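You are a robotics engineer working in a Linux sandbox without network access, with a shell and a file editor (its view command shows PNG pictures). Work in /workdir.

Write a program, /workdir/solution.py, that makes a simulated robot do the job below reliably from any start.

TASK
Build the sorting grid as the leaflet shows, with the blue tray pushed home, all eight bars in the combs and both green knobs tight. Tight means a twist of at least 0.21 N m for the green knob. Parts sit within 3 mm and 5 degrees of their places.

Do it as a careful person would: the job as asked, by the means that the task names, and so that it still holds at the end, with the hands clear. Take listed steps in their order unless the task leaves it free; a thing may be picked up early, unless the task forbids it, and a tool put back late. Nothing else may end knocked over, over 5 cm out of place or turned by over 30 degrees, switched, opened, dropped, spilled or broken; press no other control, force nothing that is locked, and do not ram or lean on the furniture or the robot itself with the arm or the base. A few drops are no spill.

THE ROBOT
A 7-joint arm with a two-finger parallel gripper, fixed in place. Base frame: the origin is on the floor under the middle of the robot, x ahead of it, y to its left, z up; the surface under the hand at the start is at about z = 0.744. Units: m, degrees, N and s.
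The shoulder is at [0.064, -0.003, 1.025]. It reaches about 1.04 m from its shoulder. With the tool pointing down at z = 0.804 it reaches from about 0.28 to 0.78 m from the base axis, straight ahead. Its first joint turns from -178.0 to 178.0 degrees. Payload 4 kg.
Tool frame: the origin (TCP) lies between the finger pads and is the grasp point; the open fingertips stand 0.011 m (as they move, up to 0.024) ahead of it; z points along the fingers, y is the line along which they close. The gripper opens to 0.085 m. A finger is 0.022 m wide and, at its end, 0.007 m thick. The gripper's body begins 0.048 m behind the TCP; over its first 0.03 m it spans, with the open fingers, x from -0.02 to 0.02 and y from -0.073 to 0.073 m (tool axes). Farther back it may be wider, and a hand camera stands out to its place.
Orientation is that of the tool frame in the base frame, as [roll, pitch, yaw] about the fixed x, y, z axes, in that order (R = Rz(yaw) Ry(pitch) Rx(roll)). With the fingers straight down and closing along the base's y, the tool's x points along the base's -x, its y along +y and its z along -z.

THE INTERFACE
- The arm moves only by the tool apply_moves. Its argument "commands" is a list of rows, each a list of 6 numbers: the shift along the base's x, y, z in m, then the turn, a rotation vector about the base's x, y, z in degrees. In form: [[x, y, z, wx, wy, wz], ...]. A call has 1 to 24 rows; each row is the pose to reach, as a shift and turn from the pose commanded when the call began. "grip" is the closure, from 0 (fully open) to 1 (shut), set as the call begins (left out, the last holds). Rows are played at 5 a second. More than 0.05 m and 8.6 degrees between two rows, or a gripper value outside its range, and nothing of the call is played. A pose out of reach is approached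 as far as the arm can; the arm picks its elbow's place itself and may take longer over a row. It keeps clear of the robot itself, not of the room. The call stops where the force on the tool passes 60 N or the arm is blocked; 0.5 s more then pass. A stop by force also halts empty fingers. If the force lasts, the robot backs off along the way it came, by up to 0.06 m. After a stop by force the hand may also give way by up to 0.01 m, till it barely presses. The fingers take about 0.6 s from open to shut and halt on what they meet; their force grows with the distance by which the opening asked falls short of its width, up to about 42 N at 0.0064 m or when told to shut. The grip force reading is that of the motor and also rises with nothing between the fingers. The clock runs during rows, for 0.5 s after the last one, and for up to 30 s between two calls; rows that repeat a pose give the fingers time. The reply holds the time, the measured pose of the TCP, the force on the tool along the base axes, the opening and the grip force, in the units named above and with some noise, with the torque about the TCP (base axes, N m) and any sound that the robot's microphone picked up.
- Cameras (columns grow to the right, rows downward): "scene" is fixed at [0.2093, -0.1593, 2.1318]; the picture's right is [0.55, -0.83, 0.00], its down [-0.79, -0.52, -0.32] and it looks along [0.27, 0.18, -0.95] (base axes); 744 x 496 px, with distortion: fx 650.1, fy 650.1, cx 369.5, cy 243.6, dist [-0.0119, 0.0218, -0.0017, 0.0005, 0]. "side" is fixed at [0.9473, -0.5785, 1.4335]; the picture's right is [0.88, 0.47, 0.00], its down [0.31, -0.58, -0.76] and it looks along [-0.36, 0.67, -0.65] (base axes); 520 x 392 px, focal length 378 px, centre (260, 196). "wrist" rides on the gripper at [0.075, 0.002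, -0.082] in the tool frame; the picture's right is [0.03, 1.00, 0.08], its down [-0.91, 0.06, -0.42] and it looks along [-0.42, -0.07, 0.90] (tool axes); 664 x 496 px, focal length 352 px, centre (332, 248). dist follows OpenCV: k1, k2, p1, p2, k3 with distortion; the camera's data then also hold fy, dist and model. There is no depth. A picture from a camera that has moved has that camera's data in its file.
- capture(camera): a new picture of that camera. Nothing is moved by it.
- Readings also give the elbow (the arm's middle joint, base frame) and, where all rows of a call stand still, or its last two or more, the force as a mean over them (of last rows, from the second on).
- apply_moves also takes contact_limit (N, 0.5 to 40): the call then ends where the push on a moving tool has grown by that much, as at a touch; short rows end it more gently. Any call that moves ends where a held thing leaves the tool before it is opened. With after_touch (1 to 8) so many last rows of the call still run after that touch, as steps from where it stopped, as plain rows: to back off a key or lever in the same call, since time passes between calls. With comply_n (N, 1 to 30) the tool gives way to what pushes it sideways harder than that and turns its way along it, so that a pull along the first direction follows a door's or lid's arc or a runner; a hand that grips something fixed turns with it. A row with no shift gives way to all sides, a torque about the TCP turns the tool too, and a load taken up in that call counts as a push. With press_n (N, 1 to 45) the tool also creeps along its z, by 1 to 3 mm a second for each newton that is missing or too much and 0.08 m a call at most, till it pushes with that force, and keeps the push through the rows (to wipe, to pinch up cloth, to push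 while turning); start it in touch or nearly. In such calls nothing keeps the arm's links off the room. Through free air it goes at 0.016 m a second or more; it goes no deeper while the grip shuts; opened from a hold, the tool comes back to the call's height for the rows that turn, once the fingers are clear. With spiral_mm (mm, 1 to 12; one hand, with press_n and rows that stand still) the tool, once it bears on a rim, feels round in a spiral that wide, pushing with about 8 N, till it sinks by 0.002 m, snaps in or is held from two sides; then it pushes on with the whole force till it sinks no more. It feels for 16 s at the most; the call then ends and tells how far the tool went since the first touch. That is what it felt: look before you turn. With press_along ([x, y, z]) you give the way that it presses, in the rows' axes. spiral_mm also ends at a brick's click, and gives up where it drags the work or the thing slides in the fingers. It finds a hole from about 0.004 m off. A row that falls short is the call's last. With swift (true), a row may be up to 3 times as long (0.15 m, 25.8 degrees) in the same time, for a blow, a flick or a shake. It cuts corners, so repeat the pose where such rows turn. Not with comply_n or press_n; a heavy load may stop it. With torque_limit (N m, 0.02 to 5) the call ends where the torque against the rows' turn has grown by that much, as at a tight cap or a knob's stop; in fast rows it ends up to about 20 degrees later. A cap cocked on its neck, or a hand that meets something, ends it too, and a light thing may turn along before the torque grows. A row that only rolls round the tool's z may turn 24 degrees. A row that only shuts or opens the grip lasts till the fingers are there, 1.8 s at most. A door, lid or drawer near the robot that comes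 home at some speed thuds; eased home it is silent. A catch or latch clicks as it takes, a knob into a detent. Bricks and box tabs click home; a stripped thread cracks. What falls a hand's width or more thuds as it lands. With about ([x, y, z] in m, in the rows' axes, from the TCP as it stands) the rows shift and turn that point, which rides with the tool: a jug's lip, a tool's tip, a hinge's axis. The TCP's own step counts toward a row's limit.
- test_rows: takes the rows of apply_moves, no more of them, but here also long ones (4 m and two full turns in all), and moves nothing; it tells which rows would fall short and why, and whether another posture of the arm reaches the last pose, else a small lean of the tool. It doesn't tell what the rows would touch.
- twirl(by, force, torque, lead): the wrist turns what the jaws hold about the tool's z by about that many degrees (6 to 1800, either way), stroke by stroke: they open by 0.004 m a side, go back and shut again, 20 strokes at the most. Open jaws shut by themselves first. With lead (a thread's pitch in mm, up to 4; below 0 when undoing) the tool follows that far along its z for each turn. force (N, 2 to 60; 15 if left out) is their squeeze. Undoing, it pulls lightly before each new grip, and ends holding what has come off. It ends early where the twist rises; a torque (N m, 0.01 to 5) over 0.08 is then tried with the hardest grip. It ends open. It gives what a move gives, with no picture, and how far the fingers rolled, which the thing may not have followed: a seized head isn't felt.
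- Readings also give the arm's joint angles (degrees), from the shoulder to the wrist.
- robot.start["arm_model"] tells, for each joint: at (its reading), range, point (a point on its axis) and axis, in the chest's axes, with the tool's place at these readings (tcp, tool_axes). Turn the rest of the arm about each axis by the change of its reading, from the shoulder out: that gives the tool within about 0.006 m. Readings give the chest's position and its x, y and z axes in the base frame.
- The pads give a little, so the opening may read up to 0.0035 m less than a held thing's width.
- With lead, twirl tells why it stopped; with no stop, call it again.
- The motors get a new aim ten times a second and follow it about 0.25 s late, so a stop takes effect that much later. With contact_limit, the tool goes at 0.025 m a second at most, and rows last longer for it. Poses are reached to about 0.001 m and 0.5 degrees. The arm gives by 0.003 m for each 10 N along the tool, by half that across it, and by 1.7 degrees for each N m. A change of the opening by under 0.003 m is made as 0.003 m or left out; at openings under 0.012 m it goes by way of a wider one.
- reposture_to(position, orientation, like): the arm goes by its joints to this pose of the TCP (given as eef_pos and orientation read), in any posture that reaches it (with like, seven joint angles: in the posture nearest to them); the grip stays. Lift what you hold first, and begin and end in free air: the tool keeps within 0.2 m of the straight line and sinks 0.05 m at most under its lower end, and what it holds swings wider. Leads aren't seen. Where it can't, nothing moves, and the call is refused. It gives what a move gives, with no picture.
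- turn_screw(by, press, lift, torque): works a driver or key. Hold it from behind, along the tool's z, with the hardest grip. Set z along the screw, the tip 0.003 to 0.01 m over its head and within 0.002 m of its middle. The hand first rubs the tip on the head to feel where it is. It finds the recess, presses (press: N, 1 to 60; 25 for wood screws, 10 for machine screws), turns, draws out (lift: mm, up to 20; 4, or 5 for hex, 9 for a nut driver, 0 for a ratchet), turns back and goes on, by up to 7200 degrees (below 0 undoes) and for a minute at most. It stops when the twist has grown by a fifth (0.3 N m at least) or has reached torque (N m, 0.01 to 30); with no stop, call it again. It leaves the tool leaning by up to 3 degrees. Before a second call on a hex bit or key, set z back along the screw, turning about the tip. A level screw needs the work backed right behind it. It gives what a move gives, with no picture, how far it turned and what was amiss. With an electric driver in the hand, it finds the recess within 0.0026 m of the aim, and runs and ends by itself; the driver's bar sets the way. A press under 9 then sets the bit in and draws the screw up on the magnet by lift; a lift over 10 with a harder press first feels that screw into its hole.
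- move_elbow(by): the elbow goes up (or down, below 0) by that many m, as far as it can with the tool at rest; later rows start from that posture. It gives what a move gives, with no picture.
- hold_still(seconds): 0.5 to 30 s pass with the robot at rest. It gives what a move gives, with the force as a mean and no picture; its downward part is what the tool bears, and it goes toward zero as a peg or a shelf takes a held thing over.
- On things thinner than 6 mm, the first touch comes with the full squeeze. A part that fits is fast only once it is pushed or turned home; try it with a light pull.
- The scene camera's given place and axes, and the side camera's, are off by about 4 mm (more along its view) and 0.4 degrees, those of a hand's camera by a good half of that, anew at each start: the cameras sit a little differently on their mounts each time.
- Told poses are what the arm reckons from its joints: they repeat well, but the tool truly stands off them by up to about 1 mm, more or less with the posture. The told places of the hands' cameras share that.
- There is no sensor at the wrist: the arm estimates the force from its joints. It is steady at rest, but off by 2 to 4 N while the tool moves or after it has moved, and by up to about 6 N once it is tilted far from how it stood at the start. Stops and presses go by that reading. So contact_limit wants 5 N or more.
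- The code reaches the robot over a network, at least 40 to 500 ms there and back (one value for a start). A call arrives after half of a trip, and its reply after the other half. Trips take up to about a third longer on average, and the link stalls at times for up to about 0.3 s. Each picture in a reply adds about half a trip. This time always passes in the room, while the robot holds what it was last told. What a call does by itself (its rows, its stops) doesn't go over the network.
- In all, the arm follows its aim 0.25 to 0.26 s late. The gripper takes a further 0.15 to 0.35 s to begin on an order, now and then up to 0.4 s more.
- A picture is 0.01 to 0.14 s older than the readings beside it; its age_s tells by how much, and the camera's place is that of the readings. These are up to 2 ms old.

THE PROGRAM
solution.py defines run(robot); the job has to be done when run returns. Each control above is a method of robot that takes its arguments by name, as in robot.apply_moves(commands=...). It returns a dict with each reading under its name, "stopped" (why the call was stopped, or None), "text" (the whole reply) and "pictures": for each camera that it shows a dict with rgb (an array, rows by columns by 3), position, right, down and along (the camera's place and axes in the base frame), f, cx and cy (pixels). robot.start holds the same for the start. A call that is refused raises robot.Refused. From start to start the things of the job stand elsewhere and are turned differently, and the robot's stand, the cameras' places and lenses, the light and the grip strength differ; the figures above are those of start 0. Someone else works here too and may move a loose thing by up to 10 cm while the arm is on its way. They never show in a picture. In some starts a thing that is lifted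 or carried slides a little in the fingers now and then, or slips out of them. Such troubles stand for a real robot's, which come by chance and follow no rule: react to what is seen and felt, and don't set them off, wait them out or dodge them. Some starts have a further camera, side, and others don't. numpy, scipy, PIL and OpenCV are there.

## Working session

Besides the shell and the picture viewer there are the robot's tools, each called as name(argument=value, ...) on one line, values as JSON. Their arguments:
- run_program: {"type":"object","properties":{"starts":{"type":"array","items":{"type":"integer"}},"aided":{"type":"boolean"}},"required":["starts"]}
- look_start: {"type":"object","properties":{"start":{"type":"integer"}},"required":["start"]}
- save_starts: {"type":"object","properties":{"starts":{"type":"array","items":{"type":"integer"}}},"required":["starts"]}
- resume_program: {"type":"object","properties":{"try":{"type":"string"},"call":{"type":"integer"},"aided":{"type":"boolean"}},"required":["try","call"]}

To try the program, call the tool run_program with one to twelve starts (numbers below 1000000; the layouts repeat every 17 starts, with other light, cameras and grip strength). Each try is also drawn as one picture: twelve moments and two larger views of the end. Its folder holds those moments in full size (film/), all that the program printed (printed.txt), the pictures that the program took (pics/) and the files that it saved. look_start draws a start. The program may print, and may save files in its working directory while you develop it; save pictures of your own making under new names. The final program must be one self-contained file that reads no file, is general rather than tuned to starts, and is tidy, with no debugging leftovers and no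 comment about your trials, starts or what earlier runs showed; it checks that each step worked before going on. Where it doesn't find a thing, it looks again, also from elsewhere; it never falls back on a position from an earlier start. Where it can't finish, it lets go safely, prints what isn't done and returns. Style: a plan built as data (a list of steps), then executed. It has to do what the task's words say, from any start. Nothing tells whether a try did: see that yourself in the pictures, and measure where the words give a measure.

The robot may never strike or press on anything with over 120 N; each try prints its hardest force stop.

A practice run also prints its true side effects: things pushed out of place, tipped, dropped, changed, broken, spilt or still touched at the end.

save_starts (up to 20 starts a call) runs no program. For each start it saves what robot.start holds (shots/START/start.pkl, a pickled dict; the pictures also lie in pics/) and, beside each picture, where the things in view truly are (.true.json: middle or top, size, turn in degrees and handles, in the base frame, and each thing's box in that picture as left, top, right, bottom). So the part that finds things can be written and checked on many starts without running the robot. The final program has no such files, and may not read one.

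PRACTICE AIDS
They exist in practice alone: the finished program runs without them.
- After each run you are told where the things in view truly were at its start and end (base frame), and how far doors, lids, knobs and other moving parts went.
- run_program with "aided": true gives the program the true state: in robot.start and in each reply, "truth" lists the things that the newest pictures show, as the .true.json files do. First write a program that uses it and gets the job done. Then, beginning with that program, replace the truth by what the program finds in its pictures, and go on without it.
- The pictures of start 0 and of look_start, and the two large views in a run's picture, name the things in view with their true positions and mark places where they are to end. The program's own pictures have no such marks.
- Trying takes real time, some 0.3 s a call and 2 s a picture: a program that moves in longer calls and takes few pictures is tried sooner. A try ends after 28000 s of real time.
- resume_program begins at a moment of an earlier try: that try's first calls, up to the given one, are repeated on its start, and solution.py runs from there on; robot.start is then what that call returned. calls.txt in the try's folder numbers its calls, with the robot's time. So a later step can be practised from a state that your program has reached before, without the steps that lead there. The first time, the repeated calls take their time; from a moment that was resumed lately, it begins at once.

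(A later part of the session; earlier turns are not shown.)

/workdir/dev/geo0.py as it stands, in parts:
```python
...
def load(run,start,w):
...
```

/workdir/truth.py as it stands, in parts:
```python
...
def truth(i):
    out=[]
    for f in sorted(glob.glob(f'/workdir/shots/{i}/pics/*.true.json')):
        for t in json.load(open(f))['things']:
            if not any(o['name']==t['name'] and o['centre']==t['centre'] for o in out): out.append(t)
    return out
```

```bash
cd /workdir && cat src/34_find.py src/40_arm.py
```

```text
# ---------------------------------------------------------------------------- finding things

CELL = 2 * MM


def ramp(value, low, high):
    return np.clip((value - low) / (high - low), 0, 1)


def table_white(views):
    pixels = np.concatenate([view.rgb[::8, ::8].reshape(-1, 3) for view in views])
    return np.median(pixels[pixels.min(1) >= np.median(pixels.min(1))], axis=0)


def likeness(kind, rgb, white):
    """How much a colour is that of this kind of thing."""
    logs = np.log((rgb + 4) / (white + 4))
    light = logs[..., 1]
    red, blue = logs[..., 0] - light, logs[..., 2] - light
    if kind == "frame":
        return ramp(light, -0.05, -0.35) * ramp(abs(red - blue), 0.3, 0.15) - 2 * ramp(red, 0.05, 0.18)
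    if kind == "tray":
        return ramp(blue - red, 0.25, 0.55) * ramp(blue, 0.05, 0.2)
    if kind == "comb":
        return ramp(light, -0.35, -0.7) * ramp(abs(red - blue), 0.4, 0.2)
    if kind == "strip":
        return ramp(0.5 * light - blue - red, 0.15, 0.5) * ramp(red, -0.25, -0.1) * ramp(blue, -0.15, -0.4)
    if kind == "knob":
        return ramp(-red, 0.12, 0.35) * ramp(-blue, 0.05, 0.22)
    if kind == "bar":
        return logs.min(-1)
    return ramp(red - blue, 0.1, 0.3)


class TopView:
    """A square of the table as seen from straight above, put together from pictures."""

    def __init__(self, centre, half, cell=CELL):
        self.centre, self.cell, self.count = level(centre), cell, 8 * int(half / cell / 4)
        coarse = np.arange(1.5, self.count, 4)
        self.grid = self.place(np.stack(np.meshgrid(coarse, coarse), -1))

    def place(self, cells):
        flat = (np.asarray(cells) - (self.count - 1) / 2) * self.cell
        return self.centre + np.concatenate([flat, 0 * flat[..., :1]], -1)

    def layer(self, view, z, image=None):
        """One picture on the level z: the window it covers, its values, and how steeply it looks down on them."""
        points = self.grid + z * Z
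        pixels = view.project(points)
        steep = view.sees(points.reshape(-1, 3), margin=2 * MM).reshape(points.shape[:2]) * unit(view.pose.p - points)[..., 2]
        rows, columns = np.nonzero(steep > 0.55)
        if len(rows) < 9:
            return None
        coarse = np.s_[rows.min():rows.max() + 1, columns.min():columns.max() + 1]
        steep = ndimage.minimum_filter(steep, 3)
        pixels, steep = (cv2.resize(a[coarse].astype(np.float32), None, fx=4, fy=4) for a in (pixels, steep))
        return tuple(slice(4 * s.start, 4 * s.stop) for s in coarse), view.sample(pixels, image), steep

    def colours(self, views, z, white):
        weight = np.full((self.count, self.count, 1), 1e-6, np.float32)
        total = weight * white
        for window, rgb, steep in filter(None, (self.layer(view, z) for view in views)):
            share = steep[..., None] ** 14
            total[window] += rgb * share
            weight[window] += share
        return total / weight

    def peaks(self, image, response, yaws, count, least):
        """The best places and yaws for a pattern. response scores the image turned so that the yaw runs along rows."""
        found, side = [], int(1.3 * self.count)
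        for yaw in yaws:
            matrix = cv2.getRotationMatrix2D((self.count / 2, self.count / 2), float(yaw), 1)
            matrix[:, 2] += (side - self.count) / 2
            score = response(cv2.warpAffine(image.astype(np.float32), matrix, (side, side)))
            rows, columns = np.nonzero((score > least) & (score >= cv2.dilate(score, np.ones((7, 21), np.uint8))))
            for i in np.argsort(-score[rows, columns])[:count]:
                cell = cv2.invertAffineTransform(matrix) @ (columns[i], rows[i], 1)
                found.append((score[rows[i], columns[i]], upright(self.place(cell), yaw)))
        return found


def mean_over(image, length, width):
    """Mean over a rectangle (m) about each cell."""
    return cv2.blur(image, (int(length / CELL) | 1, int(width / CELL) | 1))


def patch_response(length, width, rim):
    def response(image):
        inner, outer = length * width, (length + 2 * rim) * (width + 2 * rim)
        inside = mean_over(image, length, width)
        around = (mean_over(image, length + 2 * rim, width + 2 * rim) * outer - inside * inner) / (outer - inner)
        return inside - around
    return response


def tube_response(length):
    """A bright streak with a darker line on each side, all along the length."""
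    def response(image):
        smooth = mean_over(image, 0.016, 0.006)
        flanks = np.minimum(mean_over(image, 0.016, CELL), smooth)
        streak = np.minimum(smooth - np.roll(flanks, 3, 0), smooth - np.roll(flanks, -3, 0))
        streak = streak / (np.abs(streak) + 0.08)
        return mean_over(streak, length, CELL) * 1.6 - 0.8 * mean_over(np.maximum(streak, 0), 1.35 * length, CELL)
    return response


# kind: height of the face that shows (mm), its length and width, and the yaw step of the search
PATCHES = {"frame": (35, 121, 141, 5), "tray": (22, 117, 151, 7.5), "comb": (20, 143, 35, 6), "strip": (22, 143, 37, 6),
           "knob": (24, 25, 25, 180), "board": (8, 208, 148, 6), "rack": (10, 157, 118, 6)}


def same_place(a, b):
    if a.kind == "bar":
        off = a.pose.local(b.pose.p)
        return abs(off[0]) < 0.1 and norm(level(np.cross(a.pose.x, np.cross(a.pose.x, b.pose.p - a.pose.p)))) < 0.008 \
            and abs(a.pose.x @ b.pose.x) > 0.97
    off = level(b.middle() - a.middle()) @ a.pose.R
    return (np.abs(off[:2]) < 0.7 * MM * np.array(PATCHES[a.kind][1:3])).all()


def distinct(things):
    kept = []
    for thing in things:
        if not any(same_place(thing, other) for other in kept):
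            kept.append(thing)
    return kept


def sightings(kind, views, area, table, size, white, count):
    """Rough poses of the things in the area that look most like this kind."""
    found = []
    if kind == "bar":
        for height in (6 * MM, 14 * MM, 22 * MM):
            image = likeness(kind, area.colours(views, table + height, white), white)
            peaks = area.peaks(image, tube_response(2 * BAR_END * MM * size), np.arange(0, 180, 3), count, 0.12)
            found += [(score, pose + (table + height) * Z) for score, pose in peaks]
    else:
        height, length, width, step = PATCHES[kind]
        image = likeness(kind, area.colours(views, table + height * MM, white), white)
        response = patch_response(length * MM * size, width * MM * size, 0.016)
        middle = level(Thing(kind, Pose(), size).middle()) * (kind in ("comb", "strip"))
        found = [(score, pose @ Pose(table * Z - middle)) for score, pose in area.peaks(image, response, np.arange(0, 180, step), count, 0.15)]
    things = []
    for score, pose in sorted(found, key=lambda pair: -pair[0]):
        things.append(Thing(kind, pose, size))
        things[-1].likely = score
    return distinct(things[:40 * count])[:count]


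def best_views(thing, views, count):
    """The pictures that show the thing nearest and least hidden."""
    points = thing.corners()[::3]
    worth = [view.sees(points).mean() ** 2 / norm(view.pose.p - thing.pose.p) for view in views]
    return [views[i] for i in np.argsort(worth)[::-1][:count] if worth[i] > 0]


def freedom_of(thing):
    """How far a fit may move a thing that lies on the bench."""
    return {"bar": spread((15, 8, 8), (0.01, 7, 5)), "knob": spread(10, 0.01), "frame": STANDING,
            "rack": SLIDING, "board": SLIDING}.get(thing.kind, spread(15, 8))


def sharpen(rough, views, others):
    """Tries the ways in which a roughly known thing may lie, and returns the one that fits best."""
    yaws = {"frame": (0, 90, 180, 270), "bar": (0,), "knob": (0,), "rack": (0,)}.get(rough.kind, (0, 180))
    lifts = {"comb": (0, 8), "strip": (5, 16), "knob": (0, 8)}.get(rough.kind, (0,))
    shapes = (rough.shape, MIRRORED_BOARD) if rough.kind == "board" else (rough.shape,)
    middle = level(rough.pose.local(rough.middle())) * (rough.kind in ("comb", "strip"))
    views, tried = best_views(rough, views, 5), []
    for yaw, lift, shape in itertools.product(yaws, lifts, shapes):
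        thing = Thing(rough.kind, rough.pose @ upright(middle + lift * MM * Z, yaw) @ Pose(-middle), rough.size, shape)
        fit([thing], views, others, freedom_of(thing), (3, 2, 1) if rough.kind in ("bar", "knob") else (6, 3, 1.5, 1))
        tried.append(thing)
    best = max(tried, key=lambda thing: thing.match)
    best.likely = rough.likely
    best.tried = [t.match for t in tried]
    return best


# ---------------------------------------------------------------------------- the arm

MAST, MAST_RADIUS = np.array([-0.05, 0.175, 0]), 0.027      # the upright on the robot's own stand


def from_mast(a, b):
    """How far the line from a to b stays from the mast."""
    a, way = level(a), level(b - a)
    return norm(a + way * np.clip((MAST - a) @ way / (way @ way + 1e-12), 0, 1) - MAST) - MAST_RADIUS


def pointing(chain, direction):
    """The turn about z (the lesser of the two) and then about y that points z this way, and the axes after them."""
    local = direction @ chain
    about_z = wrap(2 * bearing(local)) / 2
    about_y = np.degrees(np.arctan2(local @ heading(about_z), local[2]))
    return about_z, about_y, chain @ turn(Z, about_z) @ turn(Y, about_y)


def closure(opening):
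    return float(np.clip(1 - opening / FULL_OPENING, 0, 1))


class Arm:
    """Moves the tool and keeps the last readings."""

    def __init__(self, robot):
        self.robot = robot
        model, chest = robot.start["arm_model"], np.array(robot.start["chest position"])
        point = np.array(model["point"]) + chest
        self.shoulder = np.r_[point[0, :2], point[1, 2]]
        self.upper, self.fore = norm(point[3] - point[1]), norm(point[5] - point[3])
        self.hand = norm(model["tcp"] + chest - point[5])
        self.limits = np.array(model["range"], float)
        self.read(robot.start)
        self.aim = self.pose

    def read(self, reply):
        self.pose = Pose(reply["eef_pos"], Rotation.from_euler("xyz", reply["orientation"], degrees=True).as_matrix())
        self.joints = np.array(reply["joint angles"])
        self.opening = reply["grip_width"]
        self.force = np.array(reply.get("mean force", reply["ft_force"]))
        self.stopped, self.text = reply.get("stopped"), reply.get("text", "")

    def call(self, control, aim=None, **arguments):
        """Rows count from the pose last commanded, which the arm meets to the nearest mm: self.aim keeps track of it."""
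        try:
            self.read(getattr(self.robot, control)(**arguments))
        except self.robot.Refused as refusal:
            raise Trouble(f"{control} was refused: {refusal}")
        aim = self.pose if aim is None or self.stopped else aim
        lean = rotation_vector(aim.R @ self.pose.R.T)
        lean *= min(1, np.radians(0.45) / (norm(lean) + 1e-9))
        self.aim = Pose(self.pose.p + np.clip(aim.p - self.pose.p, -0.55 * MM, 0.55 * MM), rotation(lean) @ self.pose.R)

    def posture(self, pose):
        """Joint angles for this pose, with the elbow as high as the mast allows; None if it is out of reach."""
        wrist = pose.p - self.hand * pose.z
        way = wrist - self.shoulder
        bend = (way @ way - self.upper ** 2 - self.fore ** 2) / (2 * self.upper * self.fore)
        if not np.cos(np.radians(self.limits[3, 1] - 1.5)) < bend < 0.95:
            return None
        if min(from_mast(wrist, pose.p) - 0.08, from_mast(wrist, pose @ (0.09, 0, -0.09)) - 0.035) < 0:
            return None
        along = (self.upper ** 2 - self.fore ** 2 + way @ way) / (2 * norm(way))
        up = axes(Z, way)[:, 0] * np.sqrt(self.upper ** 2 - along ** 2)
        for aside in (0, 15, -15, 30, -30, 50, -50):
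            elbow = self.shoulder + along * unit(way) + turn(way, aside) @ up
            if min(from_mast(self.shoulder, elbow), from_mast(elbow, wrist)) < 0.075:
                continue
            swing, raised, chain = pointing(turn(Z, bearing(way)), elbow - self.shoulder)
            swivel, bent, chain = pointing(chain, wrist - elbow)
            roll, nod, chain = pointing(chain, pose.z)
            joints = np.array([wrap(swing + bearing(way)), raised, -swivel, bent, -roll, nod, -bearing(-pose.x @ chain)])
            if ((joints > self.limits[:, 0] + 1) & (joints < self.limits[:, 1] - 1)).all() and abs(joints[6]) < 170:
                return joints
        return None

    def pose_of(self, joints):
        swing, raised, swivel, elbow, roll, nod, spin = joints
        return (Pose(self.shoulder, turn(Z, swing) @ turn(Y, raised) @ turn(Z, -swivel))
                @ Pose(self.upper * Z, turn(Y, elbow) @ turn(Z, -roll))
                @ Pose(self.fore * Z, turn(Y, nod) @ turn(Z, 180 - spin)) @ Pose(self.hand * Z))

    def swing(self, pose):
        """Goes to the pose joint by joint, through free air."""
        joints = self.posture(pose)
        if joints is None:
            raise Trouble("a pose is out of reach")
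        self.call("reposture_to", pose, position=pose.p.tolist(), like=joints.tolist(),
                  orientation=Rotation.from_matrix(pose.R).as_euler("xyz", degrees=True).tolist())

    def straight(self, pose, step=0.03, degrees=6, **options):
        """Goes to the pose in a straight line. Tells whether it got there without a stop."""
        while True:
            way = np.r_[pose.p - self.aim.p, np.degrees(rotation_vector(pose.R @ self.aim.R.T))]
            count = int(max(norm(way[:3]) / step, norm(way[3:]) / degrees)) + 1
            rows = np.outer(np.arange(1, min(count, 24) + 1) / count, way)
            aim = Pose(self.aim.p + rows[-1, :3], rotation(np.radians(rows[-1, 3:])) @ self.aim.R)
            self.call("apply_moves", aim, commands=rows.tolist(), **options)
            if self.stopped or norm(self.pose.p - aim.p) > 0.015:
                return False
            if count <= 24:
                return True

    def settle(self, pose):
        """Goes to a pose in free air and trims what the arm misses it by."""
        for _ in range(3):
            if not self.straight(pose) or np.abs(pose.p - self.pose.p).max() < 0.65 * MM:
                break

    def grip(self, opening):
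        self.call("apply_moves", self.aim, commands=[[0.0] * 6] * 3, grip=closure(opening))
```

```bash
cd /workdir && cat dev/devtools.py dev/lab.py dev/exlib.py dev/ex2.py dev/ex3.py dev/t_det2.py mk.sh lg.sh par.sh show.py
```

```text
# ======================= development aids
import pickle, time
np.set_printoptions(precision=2,suppress=True,linewidth=200)
LOG=open('log.txt','w')
def log(*a): print(*a,file=LOG,flush=True)
MODEL={'at': [54.44, 15.47, 0.56, 84.4, -0.16, 80.11, 126.13], 'range': [[-175.0, 175.0], [-126.0, 126.0], [-175.0, 175.0], [2.0, 145.0], [-175.0, 175.0], [-117.0, 117.0], [-175.0, 175.0]], 'point': [[0.06, 0.0, -0.1284], [0.0644, -0.0031, 0.0], [0.1022, 0.0388, 0.2028], [0.1297, 0.0882, 0.4055], [0.2456, 0.2578, 0.3698], [0.307, 0.3422, 0.3516], [0.3069, 0.3424, 0.1841]], 'tcp': [0.3069, 0.3424, 0.0421]}
class Spy:
    def __init__(s,robot):
        s.r=robot; s.start=dict(robot.start); s.start.setdefault('arm_model',MODEL); s.Refused=robot.Refused; s.n=0; s.f=open('shots.pk','wb'); s.t=time.time()
        s.last=s.start; s.keep('start',s.start)
    def keep(s,cam,o):
        o=dict(o); o['pictures']={k:{**p,'rgb':cv2.imencode('.jpg',p['rgb'][:,:,::-1],[1,97,cv2.IMWRITE_JPEG_SAMPLING_FACTOR,cv2.IMWRITE_JPEG_SAMPLING_FACTOR_444])[1]} for k,p in o.get('pictures',{}).items()}
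        pickle.dump((s.n,cam,o,{k:v for k,v in getattr(s,'last',s.start).items() if k in('eef_pos','orientation','grip_width')}),s.f); s.f.flush()
    def __getattr__(s,name):
        def f(**k):
            s.n+=1
            try: o=getattr(s.r,name)(**k)
            except s.r.Refused as e: log('  #',s.n,name,'REFUSED',e); raise
            if 'truth' in o: s.truth=o['truth']
            if name=='capture': s.keep(k['camera'],o); log('  #',s.n,'capture',k['camera']); return o
            if name=='test_rows': return o
            s.last=o; c=k.get('commands'); kk={a:(round(b,3) if isinstance(b,float) else b) for a,b in k.items() if a not in('commands','position','orientation','like')}
            log('  #',s.n,name[:5],(len(c),(np.array(c[-1])*[1e3,1e3,1e3,1,1,1]).round(1).tolist()) if c else '',kk or '','t%.0f/%.0f'%(o['clock'],time.time()-s.t),(np.array(o['eef_pos'])*1e3).round(1),'F',np.round(o.get('mean force',o['ft_force']),1),'w%.1f'%(o['grip_width']*1e3),np.round(o['joint angles']).astype(int) if not c else '',o['stopped'] or '',{a:b for a,b in o.items() if a not in ('stopped','text','clock','eef_pos','orientation','ft_force','moment','grip_width','grasp_force','joint angles','elbow','chest position','chest axes','mean force','pictures','truth') and 'joints allow' not in a} or '')
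            return o
        return f
def truths(robot):
    T=[]
    for c in ('scene','wrist','side'):
        try: t=robot.r.capture(camera=c)['truth']; robot.n+=1
        except robot.Refused: continue
        for x in (t['things'] if isinstance(t,dict) else t):
            if not any(o['name']==x['name'] and o['centre']==x['centre'] for o in T): T.append(x)
    return T
def as_things(T,s=None):
    s=s or [t for t in T if 'frame' in t['name']][0]['size'][0]/.194; out=[]
    for t in T:
        k=t['name'].split()[-1]; c=np.array(t['centre']); p=c-Z*t['size'][2]/2
        if k=='tray': P=upright(p,t['yaw'])@Pose([0,.014*s,0])
        elif k in('comb','strip'): P=upright(p,t['yaw']+90)@Pose([0,-.0075*s,0])
        elif k=='bar': P=upright(c,t['yaw'])
        else: P=upright(p,t['yaw'])
        out.append(Thing(k,P,s))
    return out
def tw(a,b): return (a.twist_to(b)*[1e3,1e3,1e3,57.3,57.3,57.3]).round(2)
import sys,pickle,glob,time,copy; sys.path.insert(0,'/workdir')
from truth import truth
for _f in sorted(glob.glob('/workdir/src/*.py')): exec(compile(open(_f).read(),_f,'exec'))
np.set_printoptions(precision=2,suppress=True,linewidth=200)
_s=open('/workdir/dev/devtools.py').read(); exec(_s[_s.index('def as_things'):])
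def records(run):
    f=open(f'/workdir/runs/{run}/shots.pk','rb'); out=[]
    while True:
        try: out.append(pickle.load(f))
        except Exception: return out
def decode(p): return {**p,'rgb':cv2.imdecode(p['rgb'],1)[:,:,::-1].copy()}
def toolpose(r): return Pose(r['eef_pos'],Rotation.from_euler('xyz',r['orientation'],degrees=True).as_matrix())
def views(run,only=None):
    M={'wrist':Mount(.0025,.25),'scene':Mount(.004,.4),'side':Mount(.004,.4)}; V={}
    for n,cam,o,r in records(run):
        if cam=='start' or (only and n not in only): continue
        p=decode(o['pictures'][cam]); V[n]=View(p,M[cam],toolpose(r),r['grip_width']) if cam=='wrist' else View(p,M[cam]); V[n].cam=cam; V[n].truth=o.get('truth')
    return V,M
def img(v,gam=.7): return np.ascontiguousarray((255*(v.rgb[:,:,::-1]/255).clip(0,1)**gam).astype(np.uint8))
def draw(view,things,others=(),k=2,crop=None,gam=.7):
    im=cv2.resize(img(view,gam),None,fx=k,fy=k,interpolation=cv2.INTER_CUBIC)
    for t in things:
        tr=Trace(t,view,others,3)
        if not len(tr.edges): continue
        P=tr.points(); S=tr.edges[:,3:6]*t.size@t.pose.R.T*.5
        for a,b in zip(view.project(P-S),view.project(P+S)):
            cv2.line(im,tuple((((a+.5)*k-.5)*16).astype(int)),tuple((((b+.5)*k-.5)*16).astype(int)),(0,0,255),1,cv2.LINE_AA,4)
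    if crop: x,y,w,h=[int(c*k) for c in crop]; im=im[y:y+h,x:x+w]
    return im
def tile(a,n):
    a=list(a); h=max(x.shape[0] for x in a); w=max(x.shape[1] for x in a); a=[np.pad(x,((0,h-x.shape[0]),(0,w-x.shape[1]),(0,0))) for x in a]
    a=a+[a[0]*0]*(-len(a)%n); return np.vstack([np.hstack(a[i:i+n]) for i in range(0,len(a),n)])
def label(im,t): return cv2.putText(im,str(t),(4,20),0,.6,(0,255,255),2)

def survey(i):
    run='005_start%d'%(i or 17) if i<9 else '006_start%d'%i
    S=pickle.load(open(f'/workdir/runs/{run}/shots.pkl','rb')); s0=pickle.load(open(f'/workdir/shots/{i or 17}/start.pkl','rb')); M=Mount(.0025,.25)
    v0=View(s0['pictures']['wrist'],M,toolpose(s0),s0['grip_width']); ct=v0.told.inverse()@v0.tool
    return [View(o['pictures'][c],M,View(o['pictures'][c],M).told@ct,.009) for n,c,o in S if c=='wrist'],v0

def dataset(i):
    """i<17: old survey, else new"""
    if i<17:
        V,v0=survey(i); return V,v0,as_things(truth(i or 17))
    V,M=views(sorted(glob.glob('/workdir/runs/*_start%d'%i))[0].split('/')[-1]); V=list(V.values())[1:]
    v0=copy.copy(V[0]); v0.rgb=np.mean([v.rgb for v in V],0); v0.sway=np.zeros(6)
    return V,v0,as_things(truth(i%17))
class Ex:
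    def __init__(s,robot):
        s.r=Spy(robot); s.a=Arm(s.r); s.M=Mount(.0025,.25); s.eye=s.a.pose.inverse()@s.pic().told
    def pic(s): return View(s.r.capture(camera='wrist')['pictures']['wrist'],s.M,s.a.pose,s.a.opening)
    def look(s,p,d,yaw,lean):
        for l in (0,10,-10,20,-20):
            x=heading(yaw); R=axes(x,-Z*np.cos(np.radians(lean+l))-x*np.sin(np.radians(lean+l)))
            P=Pose(p-R@s.eye.R@unit([0,-.2,1])*d-R@s.eye.p,R)
            if s.a.posture(P) is not None: s.a.swing(P); return s.pic()
    def up(s,h=.16): s.a.straight(Pose([*s.a.pose.p[:2],s.zt+h],s.a.pose.R))
    def over(s,P,h=.16): s.a.swing(Pose([*P.p[:2],s.zt+h],P.R))
    def calib(s):
        s.T=as_things(truths(s.r)); f=s.f=[t for t in s.T if t.kind=='frame'][0]; s.zt=f.pose.p[2]; p0=f.pose
        s.a.grip(.085); az=bearing(f.pose.p-s.a.shoulder)
        s.V=[v for u,w in ((0,-.25),(-.12,-.2),(-.12,0),(-.12,.2),(0,.25)) for v in [s.look(f.pose.p+heading(az)*u+heading(az+90)*w,.4,az,-20)] if v]
        s.V+=[v for y in (135,45,-45,-135) for v in [s.look(f.point(0,0,40),.27,az+y,-5)] if v]
        import copy
        mean=copy.copy(s.V[0]); mean.rgb=np.mean([v.rgb for v in s.V],0); mean.sway=np.zeros(6); pads=Thing('pads',mean.tool,shape=pads_shape(mean.opening))
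        big=[t for t in s.T if t.kind in('frame','tray','comb','strip')]
        tr=fit(big,s.V,s.T,LOOSE,calibrate=True,fixed=[(pads,mean)],blurs=(8,5,3,2,1.5,1,1)); log('calib',tw(p0,f.pose),f.size,f.match,s.M.twist*[1e3,1e3,1e3,57,57,57],'pads',tr[-1].best.mean(),tr[-1].misses(1)[0].round(1))
        f.pose=upright(f.pose.p,bearing(f.pose.x)); fit([f],s.V[-4:],s.T,STANDING); log(tw(p0,f.pose))
        for t in s.T: t.size=f.size
    def measure(s,t,G):
        y=bearing(G.x); p0=t.pose
        V=[v for yy,l in ((y+50,-5),(y-50,-5),(y,-10)) for v in [s.look(t.pose.p,.25,yy,l)] if v]
        fit([t],V,s.T,spread(20,(.01,.01,.01)) if t.kind=='knob' else spread((.01,20,20),(.01,20,20)) if t.kind=='bar' else LOOSE); log('measured',t.kind,tw(p0,t.pose),round(t.match,2))
    def pick(s,t,tips,x,w,wo,meas=True):
        def G(): return Pose(t.point(*tips)+t.pose.z*tip_ahead(w),axes(t.pose.R@x,-t.pose.z))
        if meas: s.measure(t,G())
        g=G(); s.over(g); s.a.straight(g+.03*Z,grip=1-wo/.085); s.a.straight(g,step=.005,contact_limit=6); s.a.grip(0)
        held=g.inverse()@t.pose; s.a.straight(g+.02*Z,step=.005); s.up(); return held
    def inhand(s,t,held):
        t.pose=s.a.pose@held; v=s.pic(); fit([t],[v],(),spread((3,1,3),(.7,4,.7)),blurs=(6,4,2.5,1.5,1),pivot=s.a.pose@Pose(.018*Z)); h=s.a.pose.inverse()@t.pose
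        f=s.f.at(s.f.pose); fit([f],[v],[o for o in s.T if o is not s.f],SLIDING,blurs=(4,2.5,1.5,1))
        log('in hand',t.kind,tw(held,h),round(t.match,2),'frame',tw(s.f.pose,f.pose),round(f.match,2)); return h,f
    def true(s,kind):
        T=truths(s.r); F=[t for t in as_things(T) if t.kind=='frame'][0]
        for t,u in zip(as_things(T),T):
            if t.kind==kind and norm(t.pose.p-F.pose.p)<.15: log('TRUE',kind,(F.pose.local(t.pose.p)/MM/F.size).round(1),wrap(bearing(t.pose.x)-bearing(F.pose.x)).round(),u['tilt'],u['foot_top_z'],'frame',F.pose.p*1e3)
def run(robot):
    e=Ex(robot); a=e.a; e.M.twist[:]=np.array([1.8,.65,.46,.01,-.28,.29])/[1e3,1e3,1e3,57,57,57]
    e.T=as_things(truths(e.r),.9725); f=e.f=[t for t in e.T if t.kind=='frame'][0]; e.zt=f.pose.p[2]; k=f.size*MM
    fit([f],[e.pic(),e.look(f.point(0,0,60),.22,bearing(f.pose.y)+60,10)],e.T,STANDING)
    t=[t for t in e.T if t.kind=='tray'][0]
    e.over(Pose(t.point(0,-91,10),axes(t.pose.y,-Z)))
    for ax in (0,1,2):
        p0=a.pose.p; out=[]
        for d in [.25]*8+[-.25]*12:
            r=[0.]*6; r[ax]=d*MM; a.call('apply_moves',commands=[r]); out.append((a.pose.p-p0)*1e3)
        log('axis',ax); log(np.array(out).T.round(1))
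    fit([t],[e.pic()],e.T,SLIDING)
    held=e.pick(t,(0,-92,10),Y,.015,.035,False)
    held,_=e.inhand(t,held)
    seat=lambda y,z: f.pose@Pose([0,y*k,z*k])@held.inverse()
    a.straight(seat(-180,10)+.02*Z); held,_=e.inhand(t,held); a.straight(seat(-180,10),step=.005,contact_limit=6)
    for y in (-174,-168,-163,-159,-150,-130,-80,-22):
        nose=f.pose.local(a.pose@held@[0,TRAY_DEEP*k,0]); log('nose',nose/k,tw(f.pose,a.pose@held)[3:])
        d=(np.array([0,y+TRAY_DEEP,9.5])*k-nose)*[.6,1,.6]
        if not a.straight(a.pose+f.pose.R@d,step=.006,contact_limit=6): break
    e.pic(); a.grip(.035); e.up(); e.true('tray')
    P=lambda y: Pose(f.point(0,y-HANDLE_END,16)-.011*f.pose.y+.024*Z,axes(f.pose.y,-Z))
    a.grip(0.003); a.straight(P(-32)+.1*Z); a.straight(P(-32)); 
    for y in range(-16,5,2):
        a.straight(P(y),step=.002); log(y,f.pose.local(a.pose.p)/k,a.force@f.pose.R)
    a.straight(P(-20)); e.up(); e.true('tray'); a.grip(.085)
    bars=sorted([t for t in e.T if t.kind=='bar'],key=lambda t:norm(t.pose.p-a.shoulder))
    for i,t in enumerate(bars[1:6]):
        held=e.pick(t,(0,0,-4),X*np.sign(t.pose.x@level(t.pose.p-a.shoulder)),.012,.028)
        sg=np.sign(held.x[0]); S=lambda z,f=f: f.pose@upright([0,(3.5-i)*PITCH*k,z*k],90-90*sg)@held.inverse()
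        e.over(S(90)); a.straight(S(85)); held,g=e.inhand(t,held); a.straight(S(78)); 
        a.straight(S(70.5 if i<3 else 66),step=.002,contact_limit=6); log('bar at',f.pose.local((a.pose@held).p)/k); e.pic(); a.grip(.017); e.up(); e.true('bar'); t.pose=S(58.5)@held; a.grip(.085)
    for side,t in zip((1,-1),[t for t in e.T if t.kind=='strip']):
        held=e.pick(t,(0,7.5,2),X,.037*f.size,.052)
        S=lambda z,f=f: f.pose@upright([side*PIN_ROW*k,0,z*k],90*side)@held.inverse()
        e.over(S(90)); a.straight(S(95)); held,g=e.inhand(t,held); a.straight(S(88)); held,g=e.inhand(t,held); a.straight(S(85))
        a.straight(S(62),step=.002,contact_limit=6); log('strip at',f.pose.local((a.pose@held).p)/k); e.pic(); a.grip(.05); e.up(); e.true('strip'); t.pose=S(RAIL_TOP)@held; a.grip(.085)
    for side,t in zip((1,-1),[t for t in e.T if t.kind=='knob']):
        t.pose=upright(t.pose.p,bearing(t.pose.p))
        held=e.pick(t,(0,0,8),X,.03,.045)
        S=lambda z,f=f: f.pose@upright([side*PIN_ROW*k,0,z*k],90+side*60)@held.inverse()
        e.over(S(90)); a.straight(S(95)); held,g=e.inhand(t,held); held=Pose(held.p,axes(X,-Z)); a.straight(S(88)); a.straight(S(85))
        a.straight(S(74),step=.002,contact_limit=6); log('knob at',f.pose.local((a.pose@held).p)/k); e.pic(); e.true('knob')
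        for n in range(2):
            a.call('twirl',by=720,force=15,torque=.35,lead=1.25); log(a.text); e.true('knob')
        a.grip(.05); e.up(); e.true('knob'); a.grip(.085)
    for y in (60,-60): e.look(f.point(0,0,60),.22,bearing(f.pose.y)+y,10)
def run(robot):
    e=Ex(robot); a=e.a; sc=View(robot.start['pictures']['scene'],e.M).told
    def post(az,r,h,lean):
        x=heading(az); R=axes(x,-Z+x*np.tan(np.radians(lean))); return Pose(level(a.shoulder)+x*r+(TABLE_ABOUT+h)*Z-R@e.eye.p,R)
    aim=sc.p+sc.z*(TABLE_ABOUT-sc.p[2])/sc.z[2]; az0=bearing(aim-a.shoulder)
    a.straight(Pose([*a.pose.p[:2],1.1],a.pose.R)); a.swing(post(az0,.56,.52,22)); e.pic()
    f=[t for t in as_things(truths(e.r)) if t.kind=='frame'][0]; az=bearing(f.pose.p-a.shoulder); log('aim',az0,az)
    for r,lean,offs in ((.7,30,(0,18,36,54)),(.52,20,(45,15)),(.33,10,(60,30,0,-30,-60)),(.52,20,(-15,-45)),(.7,30,(-54,-36,-18))):
        for o in offs: a.swing(post(az+o,r,.46,lean)); e.pic()
    for y in (-135,-45,45,135): e.look(f.point(0,0,40),.27,az+y,-5)
exec(open('/workdir/dev/lab.py').read())
def barfeat(t,V,O,w):
    V=best_views(t,V,5); tr=fit([t.at(t.pose)],V,O,spread(.01,.01),(1,))
    if not tr: return [0]*6
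    E=np.concatenate([x.edges for x in tr]); b=np.concatenate([x.best for x in tr]); side=E[:,6]>0
    ends=[b[~side&(E[:,0]*s>0)].sum()/((~side&(E[:,0]*s>0)).sum()+2) for s in(-1,1)]
    st=[];gr=[]
    for v in V:
        P=np.array([t.point(x,0,0) for x in np.linspace(-66,66,23)]); P=P[v.sees(P,O,0)]
        if not len(P): continue
        n=unit(np.cross(t.pose.x,P-v.pose.p)); c=v.sample(v.project(P[:,None]+n[:,None]*(np.linspace(-.85,.85,9)*6e-3*t.size)[:,None])); L=np.log((c+4)/(w+4))
        g=L.mean(2); st+=list(g[:,2:7].max(1)-(g[:,0]+g[:,8])/2); gr+=list(np.ptp(L[:,1:8].mean(1),axis=1))
    return [b[side].mean(),min(ends),max(ends),np.percentile(st,25) if st else 0,np.percentile(gr,75) if gr else 1,t.likely]
for i in map(int,sys.argv[1:]):
    V,v0,T=dataset(i); s=T[0].size; zt=T[0].pose.p[2]; U=[t.at(t.pose) for t in T]
    big=[t for t in U if t.kind in('frame','tray','comb','strip')]
    fit(big,V,big,calibrate=True,resize=True,fixed=[(Thing('pads',v0.tool,shape=pads_shape(v0.opening)),v0)],blurs=(8,5,3,2,1))
    w=table_white(V); area=TopView(T[0].pose.p-.06*unit(level(T[0].pose.p)),.6); out=[]; t0=time.time(); O=[]; rows=[]
    for kind in ('frame','tray','strip','comb','knob','rack','board','bar'):
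        S=[sharpen(c,V,O) for c in sightings(kind,V,area,zt,s,w,24 if kind=='bar' else 2 if kind in('frame','tray') else 4)]; tt=[t for t in T if t.kind==kind]
        def near(c,t): return norm((c.middle()-t.middle()))<.008 and (kind=='knob' or (c.pose.x@t.pose.x if kind!='bar' else abs(c.pose.x@t.pose.x))>.96)
        O+=sorted(S,key=lambda c:-c.match)[:len(tt) or 2] if kind!='bar' else []
        if kind in('rack','board'): out.append('%s %s'%(kind[:2],' '.join('%.2f'%c.match for c in S[:4]))); continue
        good=[max([c.match for c in S if near(c,t)],default=0) for t in tt]; bad=[c.match for c in S if not any(near(c,t) for t in tt)]
        out.append('%s %.2f/%.2f'%(kind[:2],min(good),max(bad,default=0))+(' e%.0f'%(1e3*max(min(norm((c.middle()-t.middle())) for c in S) for t in tt))))
        if kind=='bar': rows=[[i,any(near(c,t) for t in tt),any(same_place(c,t) for t in tt),*barfeat(c,V,O,w),*(c.pose.p-zt*Z),c.pose.x[2],*min((c.pose.local(t.pose.p) for t in tt),key=norm)] for c in S]
    np.save(f'/tmp/bars{i}.npy',rows)
    print(i,' | '.join(out).replace('0.','.'),'%.0fs'%(time.time()-t0),flush=True)
#!/bin/bash
# mk.sh extra...: development build
cd /workdir; cat src/*.py "$@" > solution.py; python -m py_compile solution.py
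#!/bin/bash
# lg.sh run : compact log
grep -v capture /workdir/runs/$1/log.txt | sed 's/apply //; s/, /,/g; s/stopped in row/STOP/; s/: the force on the tool changed.*/ contact/; s/0\.0,/0,/g; s/  */ /g'| cut -c1-${2:-200}
#!/bin/bash
# par.sh script ids... : two processes
export OMP_NUM_THREADS=1 OPENBLAS_NUM_THREADS=1; s=$1; shift; a=("$@"); h=$(( (${#a[@]}+1)/2 ))
python $s ${a[@]:0:h} > /tmp/o1 2>&1 & python $s ${a[@]:h} > /tmp/o2 2>&1; wait; cat /tmp/o1 /tmp/o2
exec(open('/workdir/dev/lab.py').read())
ns=[int(x) for x in sys.argv[3:]]; k=float(sys.argv[2]); V,M=views(sys.argv[1],ns)
cv2.imwrite('/workdir/v/a.png',tile([label(cv2.resize(img(V[n]),None,fx=k,fy=k,interpolation=cv2.INTER_AREA),n) for n in ns if n in V],min(len(ns),int(1400/(664*k)))))
```

View /workdir/start0/pics/000_scene.png

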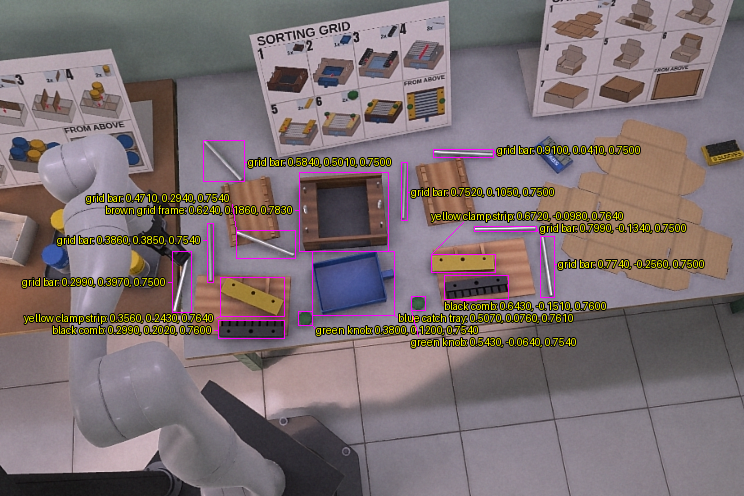

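View /workdir/v/ort0.png

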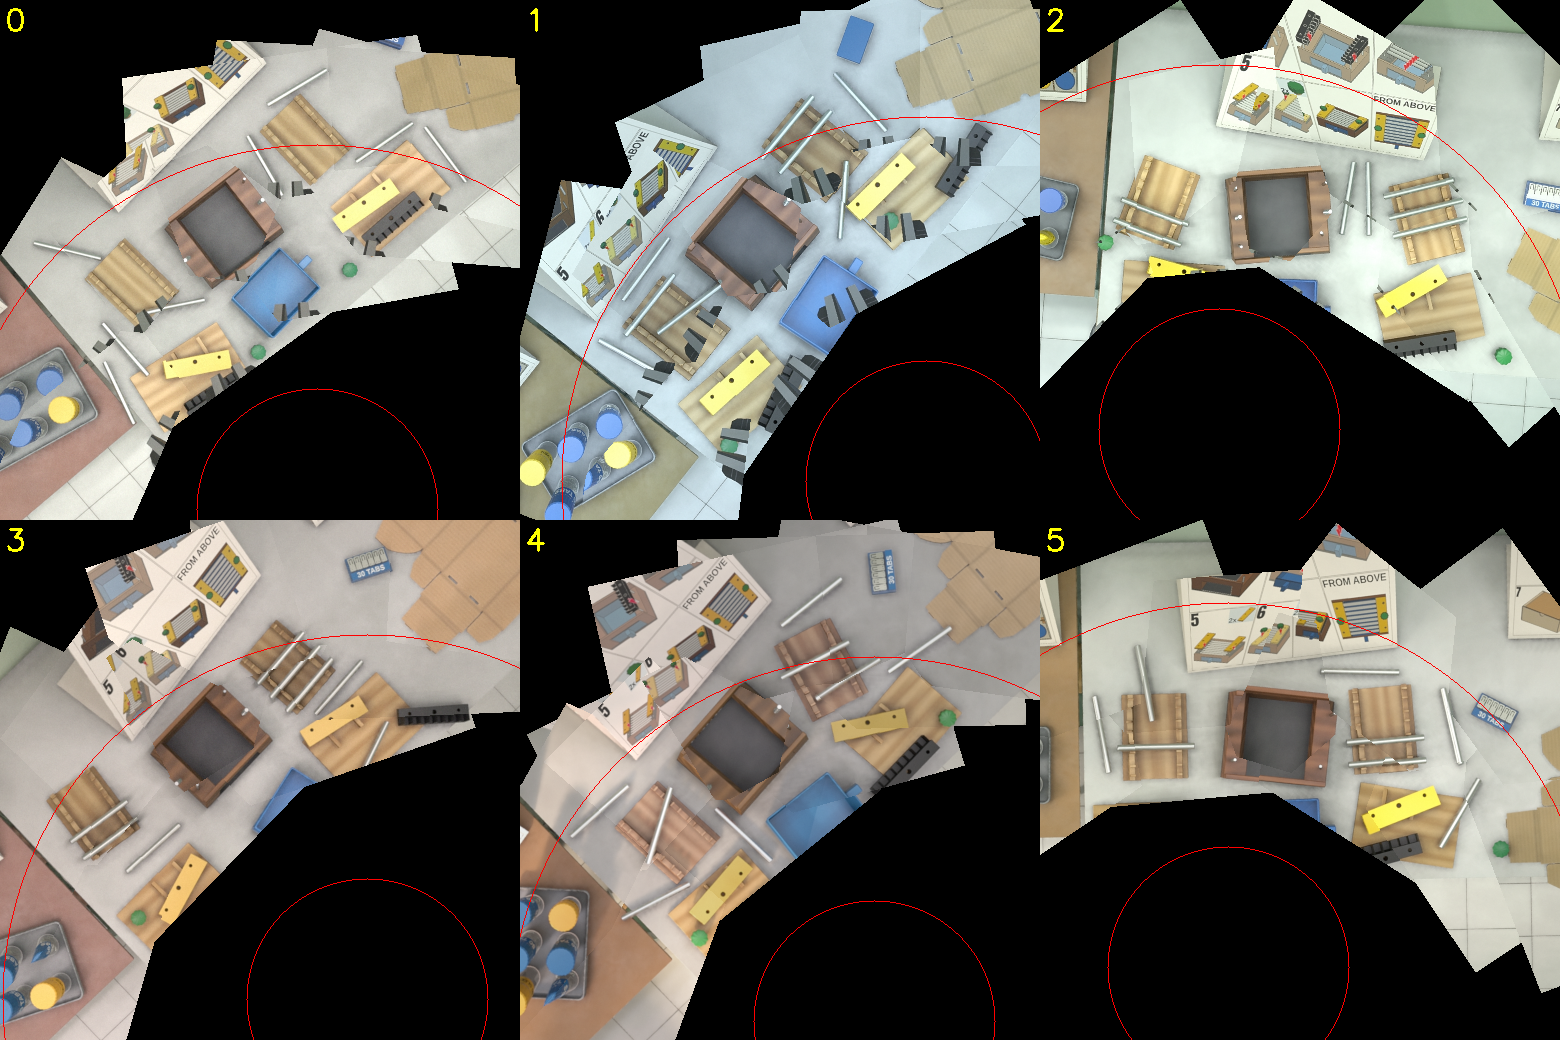

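View /workdir/v/ort1.png

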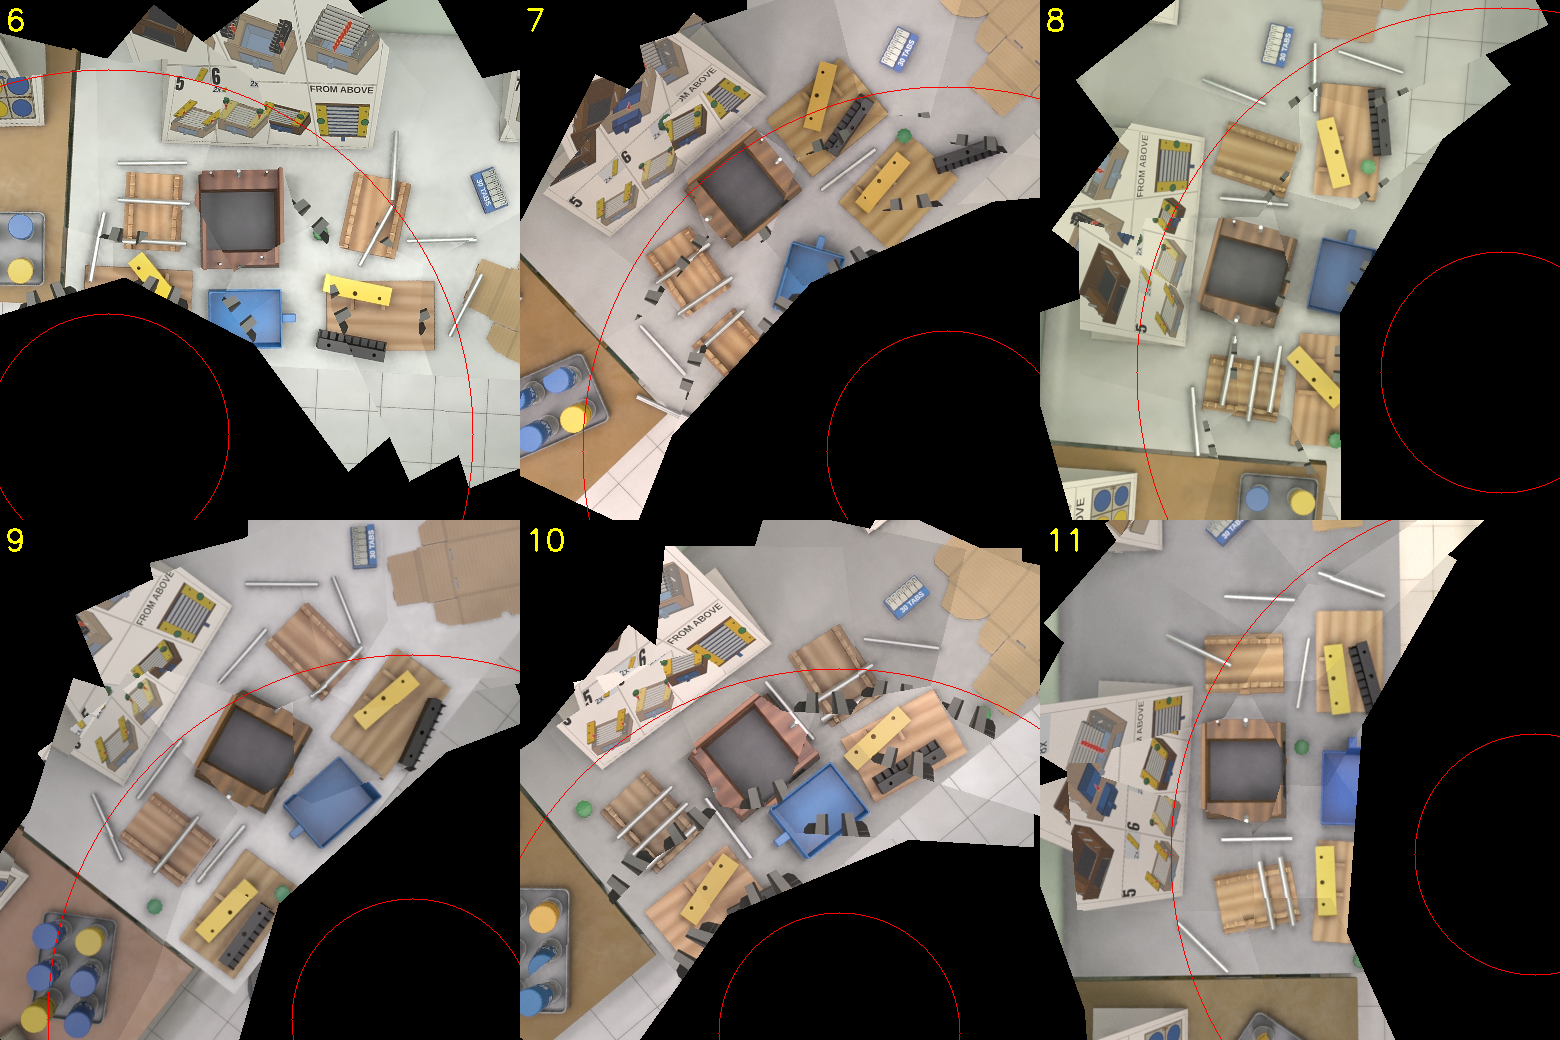

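View /workdir/v/ort2.png

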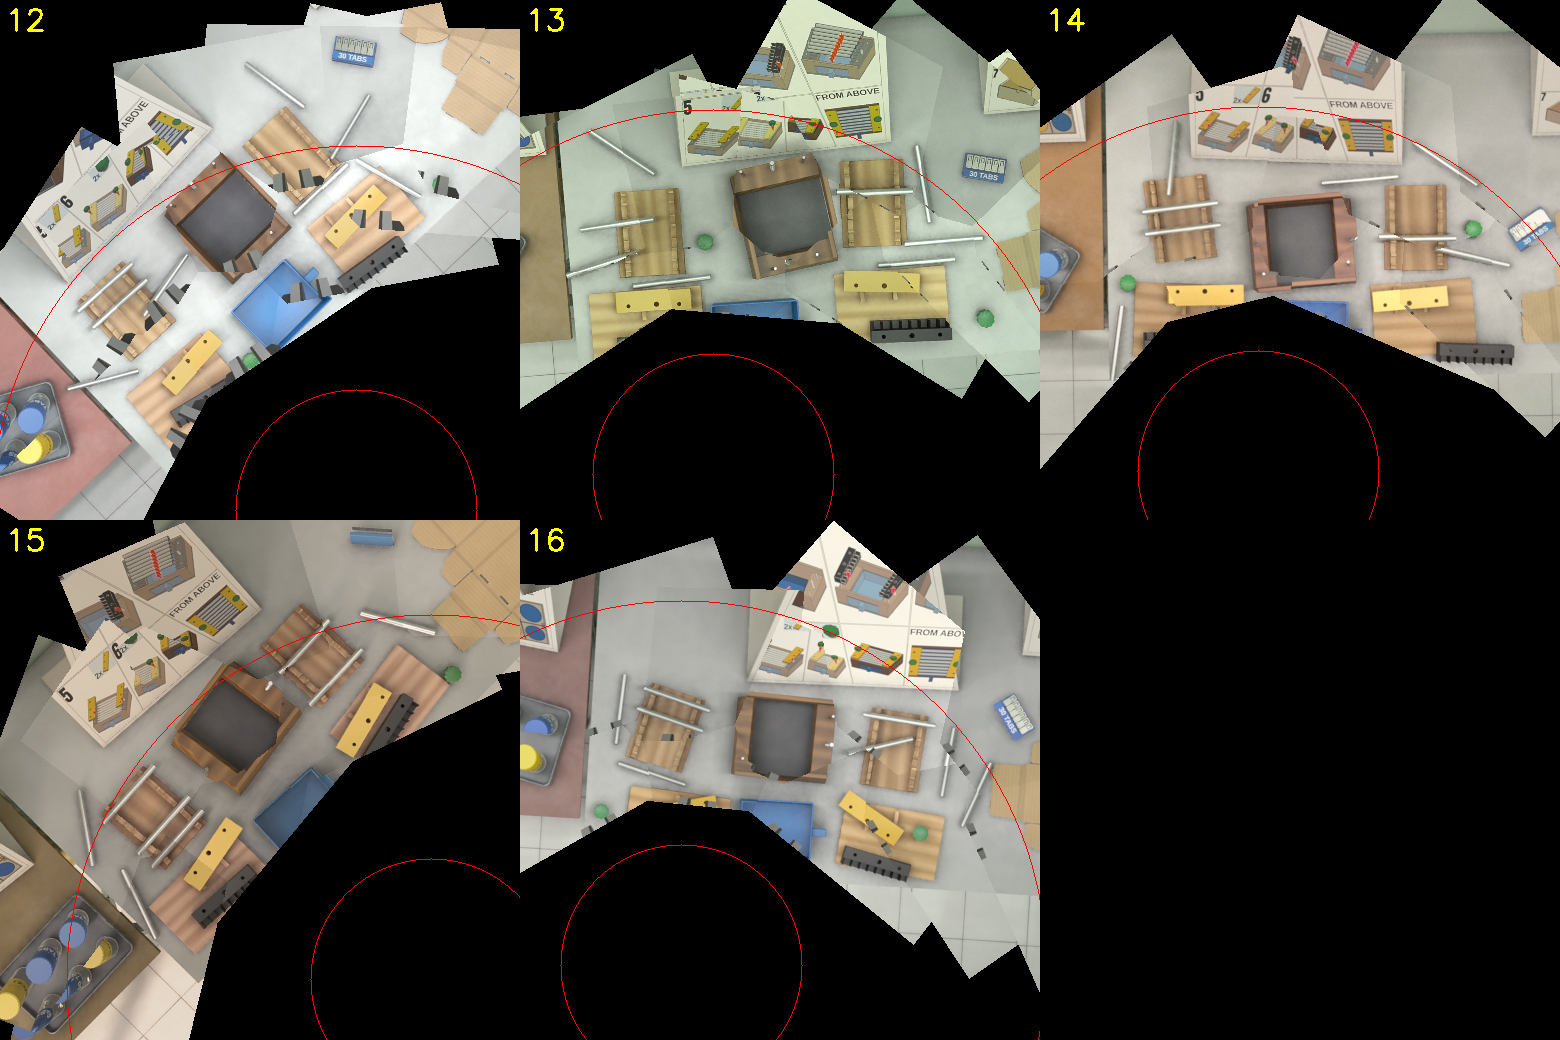

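```bash
cd /workdir && ls /tmp/bars*.npy | wc -l && python -c "
import numpy as np,glob
np.set_printoptions(precision=2,suppress=True,linewidth=200)
A=np.vstack([np.load(f) for f in glob.glob('/tmp/bars*.npy')])
for name,m in (('near',A[:,1]>0),('same',(A[:,2]>0)&(A[:,1]==0)),('false',A[:,2]==0)):
    print(name,m.sum()); print(np.percentile(A[m][:,3:9],[0,2,10,50,90,98,100],axis=0).T)
m=(A[:,2]>0)&(A[:,1]==0); B=A[m].copy(); B[:,-3:]*=1e3; print(B[:,[0,3,4,5,6,7,8,11,12,13,14,15]])
"; cat truth.py; python -c "
from truth import truth
for t in truth(0)[:3]: print(t)"
```

```text
16
near 122
[[ 0.31  0.43  0.5   0.69  0.82  0.89  0.94]
 [ 0.16  0.23  0.32  0.49  0.62  0.69  0.73]
 [ 0.31  0.36  0.45  0.63  0.72  0.75  0.8 ]
 [-0.22 -0.08  0.18  0.42  0.67  0.72  0.85]
 [ 0.02  0.03  0.03  0.05  0.08  0.15  0.18]
 [ 0.61  0.67  0.74  0.81  0.85  0.87  0.88]]
same 8
[[ 0.48  0.49  0.5   0.58  0.64  0.66  0.66]
 [ 0.07  0.08  0.11  0.25  0.38  0.48  0.5 ]
 [ 0.26  0.27  0.33  0.41  0.69  0.75  0.77]
 [-0.2  -0.19 -0.13  0.03  0.14  0.15  0.15]
 [ 0.03  0.03  0.03  0.07  0.14  0.28  0.31]
 [ 0.49  0.52  0.64  0.75  0.8   0.81  0.81]]
false 254
[[  nan   nan   nan   nan   nan   nan   nan]
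 [ 0.    0.    0.01  0.12  0.43  0.62  0.72]
 [ 0.    0.02  0.1   0.41  0.73  0.82  0.86]
 [-0.75 -0.18 -0.05  0.02  0.12  0.23  0.31]
 [ 0.    0.01  0.04  0.39  1.    1.    1.29]
 [ 0.    0.31  0.38  0.5   0.67  0.76  0.83]]
[[ 13.     0.6    0.19   0.77   0.1    0.31   0.78   0.01  -0.05   1.08  -0.09  13.13]
 [ 13.     0.59   0.07   0.26  -0.04   0.03   0.49   0.02   0.1  -46.79   6.98 -11.02]
 [ 12.     0.66   0.24   0.4    0.15   0.07   0.75   0.01   0.06  -1.02  -0.25  11.43]
 [ 34.     0.57   0.26   0.36  -0.2    0.06   0.75   0.01   0.05  -3.5   -6.12  -4.51]
 [ 34.     0.58   0.12   0.56  -0.11   0.07   0.71  -0.    -0.01   5.92   1.66  10.01]
 [ 39.     0.48   0.33   0.41   0.14   0.03   0.8   -0.    -0.01   0.15   0.91   9.47]
 [ 40.     0.63   0.5    0.65  -0.04   0.07   0.81  -0.     0.03  -0.93  -0.13   8.45]
 [ 40.     0.51   0.31   0.4    0.09   0.07   0.73   0.01   0.03 -11.39   2.13   1.68]]
import json,glob
def truth(i):
    out=[]
    for f in sorted(glob.glob(f'/workdir/shots/{i}/pics/*.true.json')):
        for t in json.load(open(f))['things']:
            if not any(o['name']==t['name'] and o['centre']==t['centre'] for o in out): out.append(t)
    return out
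{'name': 'brown grid frame', 'centre': [0.624, 0.186, 0.783], 'size': [0.184, 0.154, 0.078], 'yaw': -52.0, 'tilt': 0, 'foot_top_z': [0.744, 0.823], 'box': [299, 172, 388, 251]}
{'name': 'blue catch tray', 'centre': [0.507, 0.076, 0.761], 'size': [0.111, 0.171, 0.034], 'yaw': 45.0, 'tilt': 0, 'foot_top_z': [0.744, 0.778], 'box': [312, 251, 394, 315]}
{'name': 'black comb', 'centre': [0.299, 0.202, 0.76], 'size': [0.035, 0.136, 0.017], 'yaw': -147.0, 'tilt': 0, 'foot_top_z': [0.752, 0.769], 'box': [218, 320, 284, 338]}
```

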